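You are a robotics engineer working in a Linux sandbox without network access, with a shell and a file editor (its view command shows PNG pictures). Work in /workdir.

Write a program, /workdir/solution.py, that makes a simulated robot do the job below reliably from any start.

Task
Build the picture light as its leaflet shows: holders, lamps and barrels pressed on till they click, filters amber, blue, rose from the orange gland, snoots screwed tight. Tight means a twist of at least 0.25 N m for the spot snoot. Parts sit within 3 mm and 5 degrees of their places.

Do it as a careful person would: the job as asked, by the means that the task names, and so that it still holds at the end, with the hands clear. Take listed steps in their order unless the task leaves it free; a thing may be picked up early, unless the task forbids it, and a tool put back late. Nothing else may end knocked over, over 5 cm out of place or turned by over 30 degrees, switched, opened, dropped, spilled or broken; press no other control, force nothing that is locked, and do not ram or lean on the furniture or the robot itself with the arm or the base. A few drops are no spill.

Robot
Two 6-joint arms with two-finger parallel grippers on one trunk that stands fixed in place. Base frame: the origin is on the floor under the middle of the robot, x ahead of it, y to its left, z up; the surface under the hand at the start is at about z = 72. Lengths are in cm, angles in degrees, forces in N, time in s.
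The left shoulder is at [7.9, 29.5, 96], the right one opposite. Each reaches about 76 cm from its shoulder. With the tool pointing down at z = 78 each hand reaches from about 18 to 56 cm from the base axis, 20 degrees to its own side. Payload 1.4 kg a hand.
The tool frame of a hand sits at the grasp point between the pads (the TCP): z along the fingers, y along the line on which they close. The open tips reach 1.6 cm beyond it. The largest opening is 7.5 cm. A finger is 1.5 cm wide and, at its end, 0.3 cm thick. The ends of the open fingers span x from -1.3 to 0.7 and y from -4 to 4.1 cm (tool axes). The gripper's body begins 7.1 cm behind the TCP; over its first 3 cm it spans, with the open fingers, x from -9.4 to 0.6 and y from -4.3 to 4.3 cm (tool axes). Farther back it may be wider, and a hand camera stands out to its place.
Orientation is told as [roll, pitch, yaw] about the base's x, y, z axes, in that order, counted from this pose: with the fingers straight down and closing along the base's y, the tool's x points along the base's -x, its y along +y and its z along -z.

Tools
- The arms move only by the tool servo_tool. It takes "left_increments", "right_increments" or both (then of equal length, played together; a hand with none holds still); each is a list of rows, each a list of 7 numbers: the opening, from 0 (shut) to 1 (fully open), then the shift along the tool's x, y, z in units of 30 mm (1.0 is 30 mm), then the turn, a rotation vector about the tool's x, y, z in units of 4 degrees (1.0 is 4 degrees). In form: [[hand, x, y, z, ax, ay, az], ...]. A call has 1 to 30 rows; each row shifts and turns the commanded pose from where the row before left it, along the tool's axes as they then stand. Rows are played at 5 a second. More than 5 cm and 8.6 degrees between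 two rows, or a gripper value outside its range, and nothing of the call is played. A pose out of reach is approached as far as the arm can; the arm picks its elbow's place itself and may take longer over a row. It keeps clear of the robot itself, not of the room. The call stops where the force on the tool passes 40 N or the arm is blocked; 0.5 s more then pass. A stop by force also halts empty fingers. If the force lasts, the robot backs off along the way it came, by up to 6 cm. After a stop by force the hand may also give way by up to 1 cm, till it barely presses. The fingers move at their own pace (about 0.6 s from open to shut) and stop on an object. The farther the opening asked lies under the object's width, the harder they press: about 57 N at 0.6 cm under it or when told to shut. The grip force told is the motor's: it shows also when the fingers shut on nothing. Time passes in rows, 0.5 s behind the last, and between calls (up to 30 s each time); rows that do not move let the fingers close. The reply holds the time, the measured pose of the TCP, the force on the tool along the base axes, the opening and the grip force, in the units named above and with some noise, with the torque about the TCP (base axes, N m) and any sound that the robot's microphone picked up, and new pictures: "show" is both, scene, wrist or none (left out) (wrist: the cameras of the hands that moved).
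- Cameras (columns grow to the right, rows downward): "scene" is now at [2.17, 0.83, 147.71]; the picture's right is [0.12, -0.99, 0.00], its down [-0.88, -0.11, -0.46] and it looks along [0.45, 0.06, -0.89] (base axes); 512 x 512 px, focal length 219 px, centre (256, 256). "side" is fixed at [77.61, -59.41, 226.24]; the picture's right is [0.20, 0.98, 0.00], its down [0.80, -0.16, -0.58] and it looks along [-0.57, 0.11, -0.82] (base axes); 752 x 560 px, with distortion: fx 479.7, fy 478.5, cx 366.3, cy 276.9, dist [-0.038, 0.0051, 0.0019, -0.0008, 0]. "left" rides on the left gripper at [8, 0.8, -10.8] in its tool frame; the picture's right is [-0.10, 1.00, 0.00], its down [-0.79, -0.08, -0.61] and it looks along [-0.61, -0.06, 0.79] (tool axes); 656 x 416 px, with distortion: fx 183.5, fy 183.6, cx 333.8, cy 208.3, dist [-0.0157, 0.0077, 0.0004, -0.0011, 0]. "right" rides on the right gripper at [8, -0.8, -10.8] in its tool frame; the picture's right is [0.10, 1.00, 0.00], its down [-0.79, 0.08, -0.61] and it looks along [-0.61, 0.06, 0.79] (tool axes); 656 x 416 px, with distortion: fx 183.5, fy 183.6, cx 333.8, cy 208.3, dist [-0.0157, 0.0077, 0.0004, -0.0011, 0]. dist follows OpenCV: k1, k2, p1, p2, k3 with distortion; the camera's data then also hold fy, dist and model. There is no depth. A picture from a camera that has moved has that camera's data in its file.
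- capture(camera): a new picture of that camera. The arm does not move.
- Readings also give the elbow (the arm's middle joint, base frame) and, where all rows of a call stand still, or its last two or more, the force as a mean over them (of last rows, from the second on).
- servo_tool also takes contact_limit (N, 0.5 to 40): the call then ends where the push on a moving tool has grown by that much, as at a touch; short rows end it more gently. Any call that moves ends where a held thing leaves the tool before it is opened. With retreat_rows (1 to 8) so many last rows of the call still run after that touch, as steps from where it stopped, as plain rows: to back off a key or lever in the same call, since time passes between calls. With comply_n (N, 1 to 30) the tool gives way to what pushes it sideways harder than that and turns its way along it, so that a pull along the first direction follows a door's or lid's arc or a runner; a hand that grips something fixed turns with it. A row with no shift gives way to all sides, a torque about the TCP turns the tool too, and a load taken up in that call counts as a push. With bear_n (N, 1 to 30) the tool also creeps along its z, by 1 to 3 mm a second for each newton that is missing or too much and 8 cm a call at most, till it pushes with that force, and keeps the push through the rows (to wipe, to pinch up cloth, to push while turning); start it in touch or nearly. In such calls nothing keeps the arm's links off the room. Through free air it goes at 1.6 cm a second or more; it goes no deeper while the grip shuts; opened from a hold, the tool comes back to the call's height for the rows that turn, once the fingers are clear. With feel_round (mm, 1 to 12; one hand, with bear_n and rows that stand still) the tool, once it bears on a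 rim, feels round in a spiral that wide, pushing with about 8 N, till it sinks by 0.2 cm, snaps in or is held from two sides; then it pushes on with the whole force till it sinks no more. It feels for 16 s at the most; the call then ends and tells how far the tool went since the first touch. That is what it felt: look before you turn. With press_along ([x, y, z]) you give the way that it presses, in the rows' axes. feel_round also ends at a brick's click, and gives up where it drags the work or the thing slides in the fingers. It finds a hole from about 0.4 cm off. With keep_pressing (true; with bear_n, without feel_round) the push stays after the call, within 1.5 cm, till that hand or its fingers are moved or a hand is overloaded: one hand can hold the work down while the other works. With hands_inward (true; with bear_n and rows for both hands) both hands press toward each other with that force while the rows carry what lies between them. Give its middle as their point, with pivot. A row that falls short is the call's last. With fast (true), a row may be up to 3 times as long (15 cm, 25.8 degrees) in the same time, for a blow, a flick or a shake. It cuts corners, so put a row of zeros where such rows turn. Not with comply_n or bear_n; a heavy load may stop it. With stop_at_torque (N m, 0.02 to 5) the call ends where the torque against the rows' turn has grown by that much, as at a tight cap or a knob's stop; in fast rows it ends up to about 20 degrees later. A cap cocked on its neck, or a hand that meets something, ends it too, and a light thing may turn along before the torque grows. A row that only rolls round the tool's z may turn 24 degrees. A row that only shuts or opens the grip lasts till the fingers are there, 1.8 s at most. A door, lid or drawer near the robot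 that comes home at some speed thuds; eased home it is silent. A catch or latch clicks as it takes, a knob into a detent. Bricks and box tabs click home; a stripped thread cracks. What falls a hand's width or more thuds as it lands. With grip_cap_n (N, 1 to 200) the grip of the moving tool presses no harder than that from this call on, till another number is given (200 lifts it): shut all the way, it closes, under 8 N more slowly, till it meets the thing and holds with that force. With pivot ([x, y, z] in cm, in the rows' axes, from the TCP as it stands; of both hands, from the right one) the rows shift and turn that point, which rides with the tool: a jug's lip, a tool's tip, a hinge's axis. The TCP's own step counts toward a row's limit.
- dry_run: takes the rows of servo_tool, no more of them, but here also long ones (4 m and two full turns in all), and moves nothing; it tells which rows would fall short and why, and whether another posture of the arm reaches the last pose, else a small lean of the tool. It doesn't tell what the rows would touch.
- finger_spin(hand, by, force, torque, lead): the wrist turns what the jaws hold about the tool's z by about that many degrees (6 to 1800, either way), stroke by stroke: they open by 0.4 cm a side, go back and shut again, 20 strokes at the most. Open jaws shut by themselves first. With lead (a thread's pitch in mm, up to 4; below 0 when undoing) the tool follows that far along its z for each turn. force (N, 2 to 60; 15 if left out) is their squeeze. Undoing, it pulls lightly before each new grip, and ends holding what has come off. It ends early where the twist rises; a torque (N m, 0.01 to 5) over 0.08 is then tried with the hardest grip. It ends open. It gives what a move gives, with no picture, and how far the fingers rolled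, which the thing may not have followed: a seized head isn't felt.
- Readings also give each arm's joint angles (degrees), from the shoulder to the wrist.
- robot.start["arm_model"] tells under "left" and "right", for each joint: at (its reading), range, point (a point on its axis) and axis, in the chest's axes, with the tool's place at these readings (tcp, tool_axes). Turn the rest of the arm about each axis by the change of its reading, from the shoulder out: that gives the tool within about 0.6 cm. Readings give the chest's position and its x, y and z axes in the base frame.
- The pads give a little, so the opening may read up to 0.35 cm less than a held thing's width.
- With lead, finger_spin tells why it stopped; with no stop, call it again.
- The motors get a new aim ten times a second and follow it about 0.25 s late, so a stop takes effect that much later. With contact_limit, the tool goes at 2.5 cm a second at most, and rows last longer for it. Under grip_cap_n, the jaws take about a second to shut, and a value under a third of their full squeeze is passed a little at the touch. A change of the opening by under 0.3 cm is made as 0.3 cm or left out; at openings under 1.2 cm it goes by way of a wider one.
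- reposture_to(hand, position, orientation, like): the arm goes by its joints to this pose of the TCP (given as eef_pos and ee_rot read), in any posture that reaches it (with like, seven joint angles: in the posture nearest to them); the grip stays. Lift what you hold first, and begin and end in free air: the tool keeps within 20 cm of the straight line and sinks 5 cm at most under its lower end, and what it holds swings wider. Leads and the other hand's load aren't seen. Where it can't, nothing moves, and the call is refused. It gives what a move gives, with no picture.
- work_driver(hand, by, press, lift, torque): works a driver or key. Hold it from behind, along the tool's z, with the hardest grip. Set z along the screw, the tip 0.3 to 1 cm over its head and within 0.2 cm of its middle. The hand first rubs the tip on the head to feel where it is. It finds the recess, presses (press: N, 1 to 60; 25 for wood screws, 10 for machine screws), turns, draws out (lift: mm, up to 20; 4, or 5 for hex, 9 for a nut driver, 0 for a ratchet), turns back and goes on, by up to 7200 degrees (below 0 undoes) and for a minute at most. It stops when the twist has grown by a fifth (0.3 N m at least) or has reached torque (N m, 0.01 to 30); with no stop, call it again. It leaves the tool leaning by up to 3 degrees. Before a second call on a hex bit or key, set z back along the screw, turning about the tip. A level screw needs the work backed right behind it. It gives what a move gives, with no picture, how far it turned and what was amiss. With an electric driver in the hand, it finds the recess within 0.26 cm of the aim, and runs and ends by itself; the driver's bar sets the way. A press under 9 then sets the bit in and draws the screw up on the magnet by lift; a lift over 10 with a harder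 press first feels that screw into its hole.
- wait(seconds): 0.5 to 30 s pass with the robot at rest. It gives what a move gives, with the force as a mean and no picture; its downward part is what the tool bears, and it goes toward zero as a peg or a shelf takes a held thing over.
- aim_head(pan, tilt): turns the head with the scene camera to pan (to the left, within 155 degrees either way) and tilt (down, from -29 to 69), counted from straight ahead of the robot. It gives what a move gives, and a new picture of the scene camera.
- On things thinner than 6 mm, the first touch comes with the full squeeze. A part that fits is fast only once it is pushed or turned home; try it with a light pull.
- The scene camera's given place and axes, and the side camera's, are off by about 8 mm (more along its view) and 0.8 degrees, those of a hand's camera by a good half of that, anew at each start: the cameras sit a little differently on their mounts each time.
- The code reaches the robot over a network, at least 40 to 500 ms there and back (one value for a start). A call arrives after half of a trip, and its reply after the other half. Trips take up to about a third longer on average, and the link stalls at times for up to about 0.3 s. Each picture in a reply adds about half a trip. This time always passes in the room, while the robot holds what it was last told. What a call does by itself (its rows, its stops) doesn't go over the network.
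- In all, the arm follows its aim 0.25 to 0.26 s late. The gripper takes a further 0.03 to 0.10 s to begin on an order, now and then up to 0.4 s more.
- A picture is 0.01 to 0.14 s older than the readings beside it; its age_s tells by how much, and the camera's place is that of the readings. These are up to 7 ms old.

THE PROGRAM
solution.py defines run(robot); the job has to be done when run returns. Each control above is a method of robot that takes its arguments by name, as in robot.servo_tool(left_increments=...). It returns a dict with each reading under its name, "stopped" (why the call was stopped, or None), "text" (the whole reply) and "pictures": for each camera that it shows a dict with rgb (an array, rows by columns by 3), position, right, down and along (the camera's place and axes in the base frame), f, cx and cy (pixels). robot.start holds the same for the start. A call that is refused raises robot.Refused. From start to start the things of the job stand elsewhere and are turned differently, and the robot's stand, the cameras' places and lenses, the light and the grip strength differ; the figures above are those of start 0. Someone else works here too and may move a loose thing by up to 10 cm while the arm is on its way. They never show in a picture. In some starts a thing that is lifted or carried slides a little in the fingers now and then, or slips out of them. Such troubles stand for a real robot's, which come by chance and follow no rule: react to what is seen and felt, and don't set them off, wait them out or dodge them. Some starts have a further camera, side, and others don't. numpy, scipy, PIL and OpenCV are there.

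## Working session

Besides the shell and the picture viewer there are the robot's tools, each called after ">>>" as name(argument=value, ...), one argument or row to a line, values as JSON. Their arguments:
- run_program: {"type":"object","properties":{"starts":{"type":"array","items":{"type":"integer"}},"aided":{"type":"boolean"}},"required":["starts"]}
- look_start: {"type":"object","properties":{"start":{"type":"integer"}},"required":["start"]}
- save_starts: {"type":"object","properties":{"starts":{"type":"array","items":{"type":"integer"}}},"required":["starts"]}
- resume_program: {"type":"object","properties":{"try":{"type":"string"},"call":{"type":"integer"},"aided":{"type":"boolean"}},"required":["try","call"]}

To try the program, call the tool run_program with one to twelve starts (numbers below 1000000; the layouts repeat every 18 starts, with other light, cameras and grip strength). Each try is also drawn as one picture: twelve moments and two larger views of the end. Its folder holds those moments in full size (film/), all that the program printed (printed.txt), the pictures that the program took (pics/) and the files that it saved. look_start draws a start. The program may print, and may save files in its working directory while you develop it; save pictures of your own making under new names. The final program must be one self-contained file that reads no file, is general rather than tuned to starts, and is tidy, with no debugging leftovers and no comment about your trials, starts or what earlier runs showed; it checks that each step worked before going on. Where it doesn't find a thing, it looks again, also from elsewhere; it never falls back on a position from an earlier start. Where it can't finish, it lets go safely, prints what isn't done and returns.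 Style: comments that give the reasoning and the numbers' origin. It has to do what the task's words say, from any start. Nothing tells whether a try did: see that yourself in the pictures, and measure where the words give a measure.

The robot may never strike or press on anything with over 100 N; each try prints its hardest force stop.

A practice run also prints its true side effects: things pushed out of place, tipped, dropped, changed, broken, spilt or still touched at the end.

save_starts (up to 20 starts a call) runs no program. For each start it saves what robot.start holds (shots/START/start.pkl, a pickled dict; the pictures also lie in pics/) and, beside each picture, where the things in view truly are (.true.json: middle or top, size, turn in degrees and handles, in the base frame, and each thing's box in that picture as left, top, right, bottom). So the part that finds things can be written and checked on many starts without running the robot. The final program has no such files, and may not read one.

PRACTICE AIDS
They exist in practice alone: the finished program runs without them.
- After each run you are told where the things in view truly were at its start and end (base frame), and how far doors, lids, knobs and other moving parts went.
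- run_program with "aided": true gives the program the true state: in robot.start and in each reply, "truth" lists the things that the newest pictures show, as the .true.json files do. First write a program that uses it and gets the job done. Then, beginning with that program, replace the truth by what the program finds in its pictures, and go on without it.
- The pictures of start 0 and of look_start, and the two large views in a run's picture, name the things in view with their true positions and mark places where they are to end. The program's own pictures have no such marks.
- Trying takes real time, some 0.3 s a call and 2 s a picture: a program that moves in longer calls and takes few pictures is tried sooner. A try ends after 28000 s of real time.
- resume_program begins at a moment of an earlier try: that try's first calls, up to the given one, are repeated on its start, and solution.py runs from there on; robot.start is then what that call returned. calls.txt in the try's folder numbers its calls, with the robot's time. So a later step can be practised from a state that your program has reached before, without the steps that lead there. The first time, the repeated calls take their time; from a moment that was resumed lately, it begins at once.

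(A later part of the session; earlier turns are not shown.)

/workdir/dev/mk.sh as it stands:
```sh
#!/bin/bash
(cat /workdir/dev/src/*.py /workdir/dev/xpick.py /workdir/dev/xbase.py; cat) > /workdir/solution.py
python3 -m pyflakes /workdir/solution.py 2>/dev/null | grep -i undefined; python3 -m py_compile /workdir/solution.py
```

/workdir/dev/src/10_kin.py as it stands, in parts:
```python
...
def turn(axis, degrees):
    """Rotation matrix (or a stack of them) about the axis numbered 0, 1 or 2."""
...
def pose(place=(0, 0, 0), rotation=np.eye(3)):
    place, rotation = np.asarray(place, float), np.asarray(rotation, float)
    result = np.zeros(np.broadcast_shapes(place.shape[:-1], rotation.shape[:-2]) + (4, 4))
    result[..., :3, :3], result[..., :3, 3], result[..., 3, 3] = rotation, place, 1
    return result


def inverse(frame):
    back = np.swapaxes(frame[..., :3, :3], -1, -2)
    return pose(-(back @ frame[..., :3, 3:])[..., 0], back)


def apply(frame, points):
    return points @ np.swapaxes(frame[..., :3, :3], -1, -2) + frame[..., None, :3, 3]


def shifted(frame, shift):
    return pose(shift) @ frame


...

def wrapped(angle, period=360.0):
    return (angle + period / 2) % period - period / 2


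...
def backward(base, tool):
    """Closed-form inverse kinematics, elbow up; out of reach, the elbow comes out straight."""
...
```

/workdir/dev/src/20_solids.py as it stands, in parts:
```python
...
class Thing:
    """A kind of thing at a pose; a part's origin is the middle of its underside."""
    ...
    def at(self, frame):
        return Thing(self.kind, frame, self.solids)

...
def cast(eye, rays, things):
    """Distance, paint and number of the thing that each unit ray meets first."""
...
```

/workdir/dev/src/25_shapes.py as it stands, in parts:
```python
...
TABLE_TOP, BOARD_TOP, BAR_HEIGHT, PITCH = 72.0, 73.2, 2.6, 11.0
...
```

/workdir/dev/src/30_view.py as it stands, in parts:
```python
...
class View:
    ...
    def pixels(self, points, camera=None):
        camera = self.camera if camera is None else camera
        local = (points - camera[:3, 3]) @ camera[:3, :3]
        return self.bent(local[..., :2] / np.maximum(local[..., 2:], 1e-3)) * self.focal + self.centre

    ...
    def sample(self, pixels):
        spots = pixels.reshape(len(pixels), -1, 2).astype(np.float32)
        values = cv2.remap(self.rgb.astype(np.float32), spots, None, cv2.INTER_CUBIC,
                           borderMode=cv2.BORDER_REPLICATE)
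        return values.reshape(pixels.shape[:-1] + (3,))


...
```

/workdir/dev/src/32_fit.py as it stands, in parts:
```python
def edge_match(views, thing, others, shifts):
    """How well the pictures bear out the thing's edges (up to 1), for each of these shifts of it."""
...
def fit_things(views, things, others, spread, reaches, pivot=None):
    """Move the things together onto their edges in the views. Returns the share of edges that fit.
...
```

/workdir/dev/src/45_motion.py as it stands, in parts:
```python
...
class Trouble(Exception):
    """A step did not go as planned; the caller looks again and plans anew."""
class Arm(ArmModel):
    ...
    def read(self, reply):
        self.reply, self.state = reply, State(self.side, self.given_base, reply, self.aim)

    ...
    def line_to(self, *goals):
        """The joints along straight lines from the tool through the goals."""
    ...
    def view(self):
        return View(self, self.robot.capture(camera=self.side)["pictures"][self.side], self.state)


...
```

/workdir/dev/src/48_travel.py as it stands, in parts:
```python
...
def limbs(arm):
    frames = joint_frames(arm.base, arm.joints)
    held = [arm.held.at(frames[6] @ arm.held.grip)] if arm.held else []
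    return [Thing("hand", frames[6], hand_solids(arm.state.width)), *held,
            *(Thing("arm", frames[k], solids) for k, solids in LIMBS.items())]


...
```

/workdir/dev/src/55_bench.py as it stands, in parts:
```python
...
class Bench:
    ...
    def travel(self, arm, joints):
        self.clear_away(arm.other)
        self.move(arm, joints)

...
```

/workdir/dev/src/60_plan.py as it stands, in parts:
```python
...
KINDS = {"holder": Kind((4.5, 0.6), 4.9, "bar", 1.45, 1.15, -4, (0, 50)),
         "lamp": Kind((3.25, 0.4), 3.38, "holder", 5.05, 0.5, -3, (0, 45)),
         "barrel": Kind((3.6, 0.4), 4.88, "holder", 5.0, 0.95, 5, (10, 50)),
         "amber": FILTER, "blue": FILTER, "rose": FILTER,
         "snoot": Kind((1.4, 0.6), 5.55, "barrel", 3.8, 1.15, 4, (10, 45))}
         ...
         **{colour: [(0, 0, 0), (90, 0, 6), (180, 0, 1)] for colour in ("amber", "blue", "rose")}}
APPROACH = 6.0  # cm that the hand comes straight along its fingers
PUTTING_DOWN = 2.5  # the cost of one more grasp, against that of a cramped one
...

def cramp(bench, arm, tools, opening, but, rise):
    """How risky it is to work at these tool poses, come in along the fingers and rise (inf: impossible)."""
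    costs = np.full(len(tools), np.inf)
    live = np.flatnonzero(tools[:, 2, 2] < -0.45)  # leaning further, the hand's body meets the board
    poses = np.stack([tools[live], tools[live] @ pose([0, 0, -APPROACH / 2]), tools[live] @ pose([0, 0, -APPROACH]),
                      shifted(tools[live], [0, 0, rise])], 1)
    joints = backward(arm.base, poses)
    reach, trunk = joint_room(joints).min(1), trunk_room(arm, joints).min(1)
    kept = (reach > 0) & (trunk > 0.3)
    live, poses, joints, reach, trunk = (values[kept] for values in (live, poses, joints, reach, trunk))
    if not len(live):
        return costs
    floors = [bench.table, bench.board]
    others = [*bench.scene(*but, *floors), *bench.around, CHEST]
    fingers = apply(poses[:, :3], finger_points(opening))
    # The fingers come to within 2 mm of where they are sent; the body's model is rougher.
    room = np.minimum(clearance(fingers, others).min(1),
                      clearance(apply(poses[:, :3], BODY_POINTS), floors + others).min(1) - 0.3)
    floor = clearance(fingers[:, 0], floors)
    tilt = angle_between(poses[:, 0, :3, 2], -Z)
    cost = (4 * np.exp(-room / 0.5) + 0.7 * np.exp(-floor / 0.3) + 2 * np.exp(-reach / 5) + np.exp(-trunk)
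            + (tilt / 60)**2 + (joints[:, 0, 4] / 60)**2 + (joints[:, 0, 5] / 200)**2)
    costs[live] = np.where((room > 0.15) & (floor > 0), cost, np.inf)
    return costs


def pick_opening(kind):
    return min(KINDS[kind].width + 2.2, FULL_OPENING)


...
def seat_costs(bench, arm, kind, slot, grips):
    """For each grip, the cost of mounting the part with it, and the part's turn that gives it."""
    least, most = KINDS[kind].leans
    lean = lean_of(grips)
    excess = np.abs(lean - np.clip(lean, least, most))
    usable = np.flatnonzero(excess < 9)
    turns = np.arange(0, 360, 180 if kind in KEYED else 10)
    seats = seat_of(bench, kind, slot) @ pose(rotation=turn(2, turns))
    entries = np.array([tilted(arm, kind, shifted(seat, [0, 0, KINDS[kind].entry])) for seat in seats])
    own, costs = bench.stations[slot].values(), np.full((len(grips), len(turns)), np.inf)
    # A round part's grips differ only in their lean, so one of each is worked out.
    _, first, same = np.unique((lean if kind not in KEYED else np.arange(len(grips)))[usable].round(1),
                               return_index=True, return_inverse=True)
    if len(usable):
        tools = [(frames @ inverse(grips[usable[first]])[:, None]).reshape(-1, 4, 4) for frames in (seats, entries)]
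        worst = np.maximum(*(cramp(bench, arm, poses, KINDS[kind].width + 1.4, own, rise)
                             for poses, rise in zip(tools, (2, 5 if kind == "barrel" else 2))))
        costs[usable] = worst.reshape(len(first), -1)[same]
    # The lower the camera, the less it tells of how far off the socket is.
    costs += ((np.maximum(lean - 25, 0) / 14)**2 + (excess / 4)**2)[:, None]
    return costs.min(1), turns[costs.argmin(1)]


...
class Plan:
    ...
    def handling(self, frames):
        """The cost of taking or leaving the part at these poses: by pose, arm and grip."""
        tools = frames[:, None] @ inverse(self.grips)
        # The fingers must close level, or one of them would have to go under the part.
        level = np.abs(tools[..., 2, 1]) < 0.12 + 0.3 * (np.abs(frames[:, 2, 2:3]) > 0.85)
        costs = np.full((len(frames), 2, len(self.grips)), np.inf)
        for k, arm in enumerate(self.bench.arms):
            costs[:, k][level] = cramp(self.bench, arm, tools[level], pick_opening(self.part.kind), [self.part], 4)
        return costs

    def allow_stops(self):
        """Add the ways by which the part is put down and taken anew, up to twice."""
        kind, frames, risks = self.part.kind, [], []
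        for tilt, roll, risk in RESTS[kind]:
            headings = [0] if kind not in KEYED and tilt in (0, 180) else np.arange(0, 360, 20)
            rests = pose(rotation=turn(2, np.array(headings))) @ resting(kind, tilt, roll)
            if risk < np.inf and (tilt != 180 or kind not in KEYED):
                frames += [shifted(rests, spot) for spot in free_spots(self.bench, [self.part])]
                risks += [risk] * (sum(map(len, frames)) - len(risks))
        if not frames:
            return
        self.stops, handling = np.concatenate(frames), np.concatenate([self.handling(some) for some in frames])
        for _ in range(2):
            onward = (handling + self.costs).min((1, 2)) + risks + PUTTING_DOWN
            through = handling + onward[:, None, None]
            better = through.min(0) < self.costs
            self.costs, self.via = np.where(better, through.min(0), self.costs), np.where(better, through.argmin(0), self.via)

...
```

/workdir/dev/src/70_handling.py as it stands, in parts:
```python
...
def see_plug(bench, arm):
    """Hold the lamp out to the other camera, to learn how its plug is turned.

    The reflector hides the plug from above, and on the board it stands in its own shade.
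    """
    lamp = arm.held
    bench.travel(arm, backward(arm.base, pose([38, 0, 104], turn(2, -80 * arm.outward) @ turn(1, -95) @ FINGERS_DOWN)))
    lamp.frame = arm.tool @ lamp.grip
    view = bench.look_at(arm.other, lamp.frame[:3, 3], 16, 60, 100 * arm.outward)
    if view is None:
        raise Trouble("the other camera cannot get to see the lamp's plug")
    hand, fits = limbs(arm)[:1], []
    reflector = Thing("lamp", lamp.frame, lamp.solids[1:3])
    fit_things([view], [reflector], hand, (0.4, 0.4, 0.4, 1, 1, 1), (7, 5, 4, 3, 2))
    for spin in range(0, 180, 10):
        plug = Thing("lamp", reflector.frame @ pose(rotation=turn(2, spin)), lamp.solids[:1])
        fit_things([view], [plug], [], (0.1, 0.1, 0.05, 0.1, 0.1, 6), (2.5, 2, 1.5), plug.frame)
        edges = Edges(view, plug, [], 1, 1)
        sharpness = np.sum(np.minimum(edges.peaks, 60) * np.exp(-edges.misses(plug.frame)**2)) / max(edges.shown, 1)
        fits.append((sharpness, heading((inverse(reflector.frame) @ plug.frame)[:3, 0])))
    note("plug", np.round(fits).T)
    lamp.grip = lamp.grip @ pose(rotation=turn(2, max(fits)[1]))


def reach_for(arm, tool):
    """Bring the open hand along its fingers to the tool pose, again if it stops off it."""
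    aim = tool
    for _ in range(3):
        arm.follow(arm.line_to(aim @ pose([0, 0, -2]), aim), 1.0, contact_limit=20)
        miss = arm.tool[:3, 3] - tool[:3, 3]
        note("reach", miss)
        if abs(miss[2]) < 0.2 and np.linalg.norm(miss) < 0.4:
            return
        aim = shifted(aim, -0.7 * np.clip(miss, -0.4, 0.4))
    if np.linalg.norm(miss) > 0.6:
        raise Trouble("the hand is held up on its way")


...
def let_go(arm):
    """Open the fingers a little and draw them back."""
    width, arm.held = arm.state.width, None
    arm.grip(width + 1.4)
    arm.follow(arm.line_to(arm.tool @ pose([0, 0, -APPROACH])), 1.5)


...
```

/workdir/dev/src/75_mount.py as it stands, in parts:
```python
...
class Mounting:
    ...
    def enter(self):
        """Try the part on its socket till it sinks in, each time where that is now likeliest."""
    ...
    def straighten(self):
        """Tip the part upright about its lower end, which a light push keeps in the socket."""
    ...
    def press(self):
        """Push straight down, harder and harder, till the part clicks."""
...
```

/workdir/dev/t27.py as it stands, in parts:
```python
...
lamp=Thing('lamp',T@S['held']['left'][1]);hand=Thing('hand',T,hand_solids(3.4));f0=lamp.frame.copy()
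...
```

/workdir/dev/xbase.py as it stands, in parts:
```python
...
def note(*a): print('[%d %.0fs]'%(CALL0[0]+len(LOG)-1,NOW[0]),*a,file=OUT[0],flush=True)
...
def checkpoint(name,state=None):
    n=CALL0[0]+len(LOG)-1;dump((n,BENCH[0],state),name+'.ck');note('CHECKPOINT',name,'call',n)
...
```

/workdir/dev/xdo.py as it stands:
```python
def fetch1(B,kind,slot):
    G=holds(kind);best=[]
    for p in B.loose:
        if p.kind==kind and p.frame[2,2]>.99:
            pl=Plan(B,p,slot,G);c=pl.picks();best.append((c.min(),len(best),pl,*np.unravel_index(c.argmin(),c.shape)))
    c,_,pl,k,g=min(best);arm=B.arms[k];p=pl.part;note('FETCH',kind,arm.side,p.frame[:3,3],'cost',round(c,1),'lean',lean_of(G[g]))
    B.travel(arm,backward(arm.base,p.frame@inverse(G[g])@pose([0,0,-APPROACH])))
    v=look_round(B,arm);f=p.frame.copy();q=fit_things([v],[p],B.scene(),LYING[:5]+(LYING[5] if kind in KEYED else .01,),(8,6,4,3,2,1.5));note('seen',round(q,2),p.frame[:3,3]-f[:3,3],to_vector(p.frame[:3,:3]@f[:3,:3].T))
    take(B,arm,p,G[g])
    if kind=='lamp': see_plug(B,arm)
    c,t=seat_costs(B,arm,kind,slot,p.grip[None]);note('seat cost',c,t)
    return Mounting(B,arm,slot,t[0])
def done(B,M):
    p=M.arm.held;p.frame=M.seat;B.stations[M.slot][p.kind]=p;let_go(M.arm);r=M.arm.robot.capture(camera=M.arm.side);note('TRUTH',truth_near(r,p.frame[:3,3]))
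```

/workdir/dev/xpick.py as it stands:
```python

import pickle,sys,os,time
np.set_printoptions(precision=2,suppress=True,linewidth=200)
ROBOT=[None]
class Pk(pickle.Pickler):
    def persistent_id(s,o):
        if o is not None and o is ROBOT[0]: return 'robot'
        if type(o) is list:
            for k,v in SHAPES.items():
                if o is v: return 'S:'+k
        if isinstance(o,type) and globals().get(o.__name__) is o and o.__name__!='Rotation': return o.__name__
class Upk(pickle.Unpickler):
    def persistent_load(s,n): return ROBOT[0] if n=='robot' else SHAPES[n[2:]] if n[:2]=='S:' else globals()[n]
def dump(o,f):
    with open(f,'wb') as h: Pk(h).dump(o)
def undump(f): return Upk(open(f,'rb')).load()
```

```bash
cd /workdir/dev; cat >> t27.py <<'E'
px=v.pixels(lamp.frame[:3,3]+lamp.frame[:3,2])+np.stack(np.meshgrid(*[np.arange(-16,16.1,.5)]*2),-1).reshape(-1,2)
rays=v.rays(px);P=np.array([cast(v.eye,rays,[lamp.at(lamp.frame@pose(rotation=turn(2,s)))])[1] for s in range(-20,160,4)])
inner=np.isin(P,(WHITE,DULL)).all(0);b=v.sample(px[inner]).mean(-1);print(inner.sum(),np.array([np.corrcoef(p[inner]==WHITE,b)[0,1] for p in P]))
E
python3 t27.py | tail -2
```

```text
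1840 [ 0.5   0.55  0.61  0.66  0.71  0.74  0.74  0.7   0.66  0.6   0.56  0.51  0.48  0.44  0.41  0.4   0.37  0.35  0.33  0.31  0.28  0.24  0.2   0.14  0.09  0.06  0.02  0.   -0.   -0.01 -0.01  0.    0.02
  0.05  0.09  0.14  0.19  0.23  0.27  0.28  0.31  0.34  0.36  0.41  0.45]
```

```bash
cd /workdir/dev; python3 - <<'E'
s=open('src/70_handling.py').read()
a=s.index('    hand, fits = limbs(arm)[:1], []');b=s.index('def reach_for')
s=s[:a]+'''    seen = Thing("lamp", lamp.frame, lamp.solids[1:3])
    shifts = lattice(0.9, 0.06) @ lamp.frame[:3, :3].T
    seen.frame = shifted(seen.frame, shifts[edge_match([view], seen, limbs(arm), shifts).argmax()])
    fit_things([view], [seen], limbs(arm), (0.1, 0.1, 0.1, 5, 5, 1), (3, 3, 2, 1.5), seen.frame @ pose(Z))
    # The plug is white on the dull end of the reflector.
    pixels = view.pixels(apply(seen.frame, lattice(1.5, 0.05) + Z))
    spins = np.arange(0, 180, 1.5)
    paints = np.array([cast(view.eye, view.rays(pixels), [lamp.at(seen.frame @ pose(rotation=turn(2, spin)))])[1] for spin in spins])
    inner = np.isin(paints, (WHITE, DULL)).all(0)
    likeness = np.corrcoef(view.sample(pixels[inner]).mean(1), paints[:, inner] == WHITE)[0, 1:]
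    note("plug", spins[likeness.argmax()], likeness.max().round(2), likeness.min().round(2), seen.frame[:3, 3] - lamp.frame[:3, 3])
    if likeness.max() < 0.35:
        raise Trouble("the lamp's plug does not show clearly")
    lamp.grip = lamp.grip @ pose(rotation=turn(2, spins[likeness.argmax()]))


'''+s[b:]
s=s.replace('''    """Bring the open hand along its fingers to the tool pose, again if it stops off it."""''','''    """Bring the open hand down to the tool pose, again if it stops off it."""''')
s=s.replace("arm.line_to(aim @ pose([0, 0, -2]), aim)","arm.line_to(shifted(aim, 2 * Z), aim)")
s=s.replace('''    """Open the fingers a little and draw them back."""''','''    """Open the fingers a little and lift them off."""''').replace("arm.line_to(arm.tool @ pose([0, 0, -APPROACH])), 1.5)","arm.line_to(shifted(arm.tool, APPROACH * Z)), 1.5)")
open('src/70_handling.py','w').write(s)
s=open('src/10_kin.py').read()
s=s.replace('''def wrapped(''','''def lattice(reach, step):
    """Level points round the origin, on a square grid."""
    steps = np.arange(-round(reach / step), round(reach / step) + 1) * step
    return np.stack(np.meshgrid(steps, steps, [0], indexing="ij"), -1).reshape(-1, 3)


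def wrapped(''')
open('src/10_kin.py','w').write(s)
s=open('src/60_plan.py').read()
s=s.replace("APPROACH = 6.0  # cm that the hand comes straight along its fingers","APPROACH = 6.0  # cm that the hand comes straight down")
s=s.replace("def cramp(bench, arm, tools, opening, but, rise):","def cramp(bench, arm, tools, opening, but):").replace("come in along the fingers and rise (inf","coming from above (inf")
s=s.replace('''np.stack([tools[live], tools[live] @ pose([0, 0, -APPROACH / 2]), tools[live] @ pose([0, 0, -APPROACH]),
                      shifted(tools[live], [0, 0, rise])], 1)''','''np.stack([shifted(tools[live], up * Z) for up in (0, 1.5, APPROACH + 1)], 1)''')
s=s.replace("poses[:, :3], finger","poses, finger").replace("apply(poses[:, :3], BODY","apply(poses, BODY")
s=s.replace('''np.maximum(*(cramp(bench, arm, poses, KINDS[kind].width + 1.4, own, rise)
                             for poses, rise in zip(tools, (2, 5 if kind == "barrel" else 2))))''','''np.maximum(*(cramp(bench, arm, poses, KINDS[kind].width + 1.4, own) for poses in tools))''')
s=s.replace("[self.part], 4)","[self.part])")
open('src/60_plan.py','w').write(s)
s=open('xdo.py').read()
s=s.replace("B.travel(arm,backward(arm.base,p.frame@inverse(G[g])@pose([0,0,-APPROACH])))","arm.opening=pick_opening(kind);B.travel(arm,backward(arm.base,shifted(p.frame@inverse(G[g]),APPROACH*Z)))")
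open('xdo.py','w').write(s)
E
(cat xdo.py; cat <<'E'
RESUME='025_start0/holder'
def main(robot,B,S):
    B.loose=[Thing(p.kind,p.frame) for p in B.loose]
    for p in B.loose:
        if p.frame[2,2]>.99: p.frame[2,3]=BOARD_TOP
    for kind in ('lamp','barrel'):
        M=fetch1(B,kind,2);M.enter();M.straighten()
        if not M.press(): return
        done(B,M);checkpoint(kind)
    M=fetch1(B,'rose',2);M.enter();M.straighten();done(B,M);checkpoint('rose')
    M=fetch1(B,'snoot',2);M.enter();M.straighten();checkpoint('snoot',M)
E
) | ./mk.sh
```

```text
(no output)
```

>>> resume_program(
  try="025_start0",
  call=118,
  aided=true,
)

```text
start 0: the program ran to its end; ended at 450 s after 173 calls; force stops 0; side effects: light lamp0 is still touched; picture: runs/029_start0/film.png
truly, at the start (base frame, cm): ceiling bar middle [34.9, 5.8, 74.5], turned -89.0 degrees; amber filter middle [19.8, 2.1, 73.9], turned -14.0 degrees; blue filter middle [21.2, -6.7, 73.9], turned 89.0 degrees; rose filter middle [45.9, 1.7, 73.9], turned -91.0 degrees; lamp holder middle [22.2, -23.4, 76.2], turned -104.0 degrees; spot lamp middle [47.1, 29.6, 75.0], turned 62.0 degrees; spot barrel middle [18.5, -14.5, 75.7], turned 82.0 degrees; spot snoot middle [19.5, 43.2, 75.0], turned 11.0 degrees; lamp holder middle [45.6, -9.6, 76.2], turned -64.0 degrees; spot lamp middle [25.7, 22.6, 75.0], turned 7.0 degrees; spot barrel middle [35.8, -20.1, 75.7], turned 172.0 degrees; spot snoot middle [46.1, 18.2, 75.0], turned 43.0 degrees; lamp holder middle [40.8, -38.0, 73.9], turned 178.0 degrees; spot lamp middle [21.7, 16.5, 75.0], turned 169.0 degrees; spot barrel middle [46.1, -23.7, 75.7], turned -113.0 degrees; spot snoot middle [36.0, 36.7, 75.0], turned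 105.0 degrees
truly, at the end (base frame, cm): ceiling bar middle [34.9, 5.8, 74.5], turned -89.0 degrees; amber filter middle [19.8, 2.1, 73.9], turned -14.0 degrees; blue filter middle [21.2, -6.7, 73.9], turned 89.0 degrees; rose filter middle [45.9, 1.7, 73.9], turned -91.0 degrees; lamp holder middle [22.3, -23.4, 76.2], turned -104.0 degrees; spot lamp middle [35.3, -6.0, 81.6], turned 89.0 degrees; spot barrel middle [18.5, -14.5, 75.7], turned 82.0 degrees; spot snoot middle [19.5, 43.2, 75.0], turned 11.0 degrees; lamp holder middle [35.3, -6.1, 77.6], turned -88.0 degrees; spot lamp middle [25.7, 22.6, 75.0], turned 7.0 degrees; spot barrel middle [35.8, -20.1, 75.7], turned 172.0 degrees; spot snoot middle [46.1, 18.2, 75.0], turned 43.0 degrees; lamp holder middle [40.8, -38.0, 73.9], turned 178.0 degrees; spot lamp middle [21.7, 16.5, 75.0], turned 169.0 degrees; spot barrel middle [46.1, -23.7, 75.7], turned -113.0 degrees; spot snoot middle [36.0, 36.7, 75.0], turned 105.0 degrees
```

```bash
cd /workdir; cut -c1-200 $(ls -d runs/*|tail -1)/out.txt | tail -150
```

```text
[118 0s] FETCH lamp left [47.29 29.81 73.2 ] cost 0.4 lean 14.999999999999998
[123 164s] seen 0.98 [ 0.14 -0.06 -0.01] [ 0.07  0.12 -0.67]
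[124 169s] reach [-0.14  0.1  -0.09]
[125 170s] width 3.38
[127 172s] held lamp [0.85] lean 15.0 moved [ 0.02  0.09 -0.01]
[132 183s] plug 0.0 0.64 0.01 [-0.51 -0.12  0.14]
[132 183s] seat cost [0.28] [180]
[137 194s] held lamp [0.94] lean 11.4 moved [ 0.05  0.06 -0.09]
[137 194s] stack 1.0 [-0.06 -0.13  0.59] [ 0.02 -0.05 -0.  ]
[137 194s] bar 0.97
[137 194s] hover 0.6 in-area mm2 1.92 [0. 0. 0.]
[142 201s] held lamp [0.98] lean 12.6 moved [ 0.03 -0.03  0.01]
[142 201s] stack 1.0 [ 0.04 -0.38  0.6 ] [ 0.04 -0.05  0.  ]
[142 201s] bar 0.99
[147 210s] peck 0 aim [0. 0. 0.] reached [-2.35 -0.28 -1.17] Fz 3.1
[153 220s] peck 1 aim [ 0.8 -0.4 -0.9] reached [-1.56  0.21 -0.73] Fz 3.18
[159 231s] peck 2 aim [ 0.8  -0.4  -1.15] reached [-1.15  0.44 -0.62] Fz 3.34
[165 241s] peck 3 aim [ 0.8  -0.4  -1.18] reached [-1.78 -0.33 -0.61] Fz 2.97
[167 243s] held lamp [0.97] lean 13.1 moved [-0.02 -0.01 -0.  ]
[167 243s] stack 1.0 [-0.08 -0.26  0.47] [ 0.05 -0.03 -0.  ]
[167 243s] bar 1.0
[172 251s] peck 4 aim [ 0.8  -0.4  -1.17] reached [-1.25 -0.1  -0.22] Fz 3.26
[178 262s] peck 5 aim [ 0.8  -0.4  -1.09] reached [-1.44 -0.45 -0.22] Fz 2.84
[184 272s] peck 6 aim [ 0.8  -0.4  -1.03] reached [-1.14 -0.02 -0.3 ] Fz 3.15
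[190 282s] peck 7 aim [ 0.8  -0.4  -0.99] reached [-0.39  0.43 -0.22] Fz 3.04
[192 284s] held lamp [0.95] lean 12.9 moved [0.   0.01 0.01]
[192 284s] stack 1.0 [-0.26 -0.14  0.63] [ 0.05 -0.04  0.  ]
[192 284s] bar 0.99
[197 293s] peck 8 aim [ 0.8  -0.4  -0.95] reached [-1.02 -0.02 -0.42] Fz 3.46
[203 303s] peck 9 aim [ 0.8  -0.4  -0.95] reached [-1.48 -0.32 -0.33] Fz 2.68
[209 313s] peck 10 aim [ 0.8  -0.4  -0.93] reached [-1.7  -0.12 -0.63] Fz 2.87
[215 324s] peck 11 aim [ 0.8  -0.4  -0.94] reached [-1.72 -0.12 -0.36] Fz 3.87
[217 325s] held lamp [0.9] lean 12.9 moved [ 0.02 -0.01 -0.  ]
[217 325s] stack 1.0 [-0.27 -0.4   0.64] [ 0.05 -0.04 -0.  ]
[217 325s] bar 0.98
[222 334s] peck 12 aim [ 0.8  -0.4  -0.93] reached [-0.99 -0.27 -0.63] Fz 3.05
[228 344s] peck 13 aim [ 1.2  -0.4  -0.94] reached [-0.89 -0.35 -0.62] Fz 3.22
[234 355s] peck 14 aim [ 1.2  -0.4  -0.95] reached [-1.55 -0.55 -0.55] Fz 4.27
[240 365s] peck 15 aim [ 1.2  -0.4  -0.95] reached [-0.97  0.01 -0.78] Fz 3.44
[242 367s] held lamp [0.85] lean 13.2 moved [ 0.01 -0.02 -0.  ]
[242 367s] stack 0.98 [-0.01 -0.2   0.62] [ 0.05 -0.04  0.01]
[242 367s] bar 0.98
[247 376s] peck 16 aim [ 1.2  -0.4  -0.97] reached [-1.76  0.11 -0.28] Fz 2.84
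[253 386s] peck 17 aim [ 1.2  -0.4  -0.95] reached [-0.86  0.4  -0.16] Fz 3.28
[259 396s] peck 18 aim [ 1.2  -0.4  -0.92] reached [-0.96  0.7  -0.59] Fz 3.8
[265 407s] peck 19 aim [ 1.2  -0.4  -0.93] reached [-1.31  0.01  0.15] Fz 4.23
[267 408s] held lamp [0.92] lean 13.3 moved [ 0.02 -0.01 -0.01]
[267 408s] stack 0.99 [-0.23 -0.29  0.82] [ 0.05 -0.04 -0.  ]
[267 408s] bar 1.0
[272 417s] peck 20 aim [ 1.2  -0.4  -0.89] reached [-1.78 -0.32 -0.58] Fz 3.47
[278 428s] peck 21 aim [ 1.2  -0.4  -0.89] reached [-1.84 -1.11 -0.65] Fz 3.2
[284 438s] peck 22 aim [ 1.2 -0.4 -0.9] reached [-1.39 -0.12 -0.46] Fz 2.86
[290 448s] peck 23 aim [ 1.2  -0.4  -0.89] reached [-1.18 -0.27 -0.73] Fz 2.88
Traceback (most recent call last):
  File "solution.py", line 1622, in run
    main(robot,B,state)
    ~~~~^^^^^^^^^^^^^^^
  File "solution.py", line 1661, in main
    M=fetch1(B,kind,2);M.enter();M.straighten()
                       ~~~~~~~^^
  File "solution.py", line 1505, in enter
    raise Trouble(f"the {self.kind} does not find its socket")
<run_path>.Trouble: the lamp does not find its socket
[291 450s] real 758 cpu 4
```

```bash
cd /workdir; ls; ls dev dev/src; wc -l dev/src/*; cat dev/mk.sh dev/xbase.py dev/xdo.py
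```

```text
__pycache__
dev
pics
runs
shots
solution.py
start0
dev:
alltruth.pkl
alltruth.py
ba.pkl
ba.py
cloud.npy
edges_all.pkl
fake0.py
fitarm.py
free_all.pkl
geo1.pkl
geo1.py
hist.py
kin.py
lagfit.py
lay.py
lay2.py
lib.py
m.png
m2.png
main_survey.py
mk.sh
mont.py
off.py
old
ortho.py
scenes0.png
scenes1.png
sfm.py
shapes_fit.py
src
stiff.py
t21.py
t22.py
t23.py
t24.py
t25.py
t26.py
t27.py
tagm.py
tracks.pkl
xbase.py
xdo.py
xpick.py

dev/src:
00_head.py
10_kin.py
20_solids.py
25_shapes.py
27_hand.py
30_view.py
32_fit.py
40_arm.py
45_motion.py
48_travel.py
50_calib.py
55_bench.py
60_plan.py
70_handling.py
75_mount.py
80_survey.py
   11 dev/src/00_head.py
  139 dev/src/10_kin.py
  137 dev/src/20_solids.py
   30 dev/src/25_shapes.py
   40 dev/src/27_hand.py
  154 dev/src/30_view.py
   54 dev/src/32_fit.py
   62 dev/src/40_arm.py
  133 dev/src/45_motion.py
   86 dev/src/48_travel.py
  134 dev/src/50_calib.py
   60 dev/src/55_bench.py
  172 dev/src/60_plan.py
  127 dev/src/70_handling.py
  191 dev/src/75_mount.py
   43 dev/src/80_survey.py
 1573 total
#!/bin/bash
(cat /workdir/dev/src/*.py /workdir/dev/xpick.py /workdir/dev/xbase.py; cat) > /workdir/solution.py
python3 -m pyflakes /workdir/solution.py 2>/dev/null | grep -i undefined; python3 -m py_compile /workdir/solution.py
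LOG=[];BENCH=[None];TAG=[None];CALL0=[0];NOW=[0.]
def note(*a): print('[%d %.0fs]'%(CALL0[0]+len(LOG)-1,NOW[0]),*a,file=OUT[0],flush=True)
OUT=[sys.stdout]
class Spy:
    def __init__(s,r): s.r=r;s.start=r.start;s.Refused=r.Refused;LOG.append(dict(fn='start',kw={},rep=dict(r.start),aim={},tag=None))
    def __getattr__(s,n):
        if n.startswith('__'): raise AttributeError(n)
        def f(**kw):
            rep=getattr(s.r,n)(**kw);B=BENCH[0];NOW[0]=rep.get('time_s',NOW[0])
            LOG.append(dict(fn=n,kw=kw,rep=dict(rep),aim={a.side:None if a.aim is None else a.aim.copy() for a in B.arms} if B else {},tag=TAG[0]))
            if n=='capture' and B:
                LOG[-1]['state']=dict(base={a.side:a.base.copy() for a in B.arms},errors={a.side:a.errors.copy() for a in B.arms},held={a.side:(a.held.kind,a.held.grip.copy()) for a in B.arms if a.held},
                    things=[(t.kind,t.frame.copy()) for t in B.scene(B.table)],nbuilt=len(B.built))
            for l in rep['text'].split('\n'):
                if n!='dry_run' and l.strip() and not l.startswith(('left','right','chest','head','time_s','picture','taken','stops so far')): note('  |',n,l[:300])
            return rep
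        return f
def checkpoint(name,state=None):
    n=CALL0[0]+len(LOG)-1;dump((n,BENCH[0],state),name+'.ck');note('CHECKPOINT',name,'call',n)
_Bench=Bench.__init__
def _init(s,robot): _Bench(s,robot);BENCH[0]=s
Bench.__init__=_init
_run=globals().get('run')
def run(robot):
    OUT[0]=open('out.txt','w');t0=time.time()
    robot=ROBOT[0]=Spy(robot);state=None
    try:
        if 'main' not in globals(): return _run(robot)
        if RESUME:
            CALL0[0],B,state=undump('/workdir/runs/'+RESUME+'.ck');BENCH[0]=B
            for a in B.arms: a.read(robot.start)
        else: B=Bench(robot)
        main(robot,B,state)
    except Exception:
        import traceback;traceback.print_exc(file=OUT[0])
    finally: note('real',round(time.time()-t0),'cpu',round(time.process_time()));pickle.dump(LOG,open('log.pkl','wb'));OUT[0].flush()
RESUME=None
NAMES={'lamp holder':'holder','spot lamp':'lamp','spot barrel':'barrel','spot snoot':'snoot','rose filter':'rose','blue filter':'blue','amber filter':'amber'}
def truth_parts(B):
    T={}
    for e in LOG:
        for t in e['rep'].get('truth',[]): T[(t['name'],tuple(t['centre']))]=t
    T=list(T.values());b=[t for t in T if t['name']=='ceiling bar'][0];P=[]
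    M=B.bar.frame@pose(rotation=turn(2,180*(b['yaw']>0)))@inverse(pose([*b['centre'][:2],BOARD_TOP],turn(2,b['yaw']))@pose([.9,0,0]))
    for t in T:
        if t['name'] in NAMES:
            p=Thing(NAMES[t['name']],pose(rotation=turn(2,t['yaw'])@turn(0,t['tilt'] or 0)));p.frame=M@shifted(p.frame,np.array(t['centre'])-p.middle);P.append(p)
            if not t['tilt']: p.frame[2,3]=BOARD_TOP
    return P
def truth_near(rep,at,r=3.5):
    return ' '.join('%s%s y%.0f t%s'%(t['name'][-9:],t['centre'],t['yaw'],t.get('tilt')) for t in rep.get('truth',[]) if 'yaw' in t and (t['name']=='ceiling bar' or np.hypot(*(np.array(t['centre'][:2])-at[:2]))<r))
def fetch1(B,kind,slot):
    G=holds(kind);best=[]
    for p in B.loose:
        if p.kind==kind and p.frame[2,2]>.99:
            pl=Plan(B,p,slot,G);c=pl.picks();best.append((c.min(),len(best),pl,*np.unravel_index(c.argmin(),c.shape)))
    c,_,pl,k,g=min(best);arm=B.arms[k];p=pl.part;note('FETCH',kind,arm.side,p.frame[:3,3],'cost',round(c,1),'lean',lean_of(G[g]))
    arm.opening=pick_opening(kind);B.travel(arm,backward(arm.base,shifted(p.frame@inverse(G[g]),APPROACH*Z)))
    v=look_round(B,arm);f=p.frame.copy();q=fit_things([v],[p],B.scene(),LYING[:5]+(LYING[5] if kind in KEYED else .01,),(8,6,4,3,2,1.5));note('seen',round(q,2),p.frame[:3,3]-f[:3,3],to_vector(p.frame[:3,:3]@f[:3,:3].T))
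    take(B,arm,p,G[g])
    if kind=='lamp': see_plug(B,arm)
    c,t=seat_costs(B,arm,kind,slot,p.grip[None]);note('seat cost',c,t)
    return Mounting(B,arm,slot,t[0])
def done(B,M):
    p=M.arm.held;p.frame=M.seat;B.stations[M.slot][p.kind]=p;let_go(M.arm);r=M.arm.robot.capture(camera=M.arm.side);note('TRUTH',truth_near(r,p.frame[:3,3]))
```

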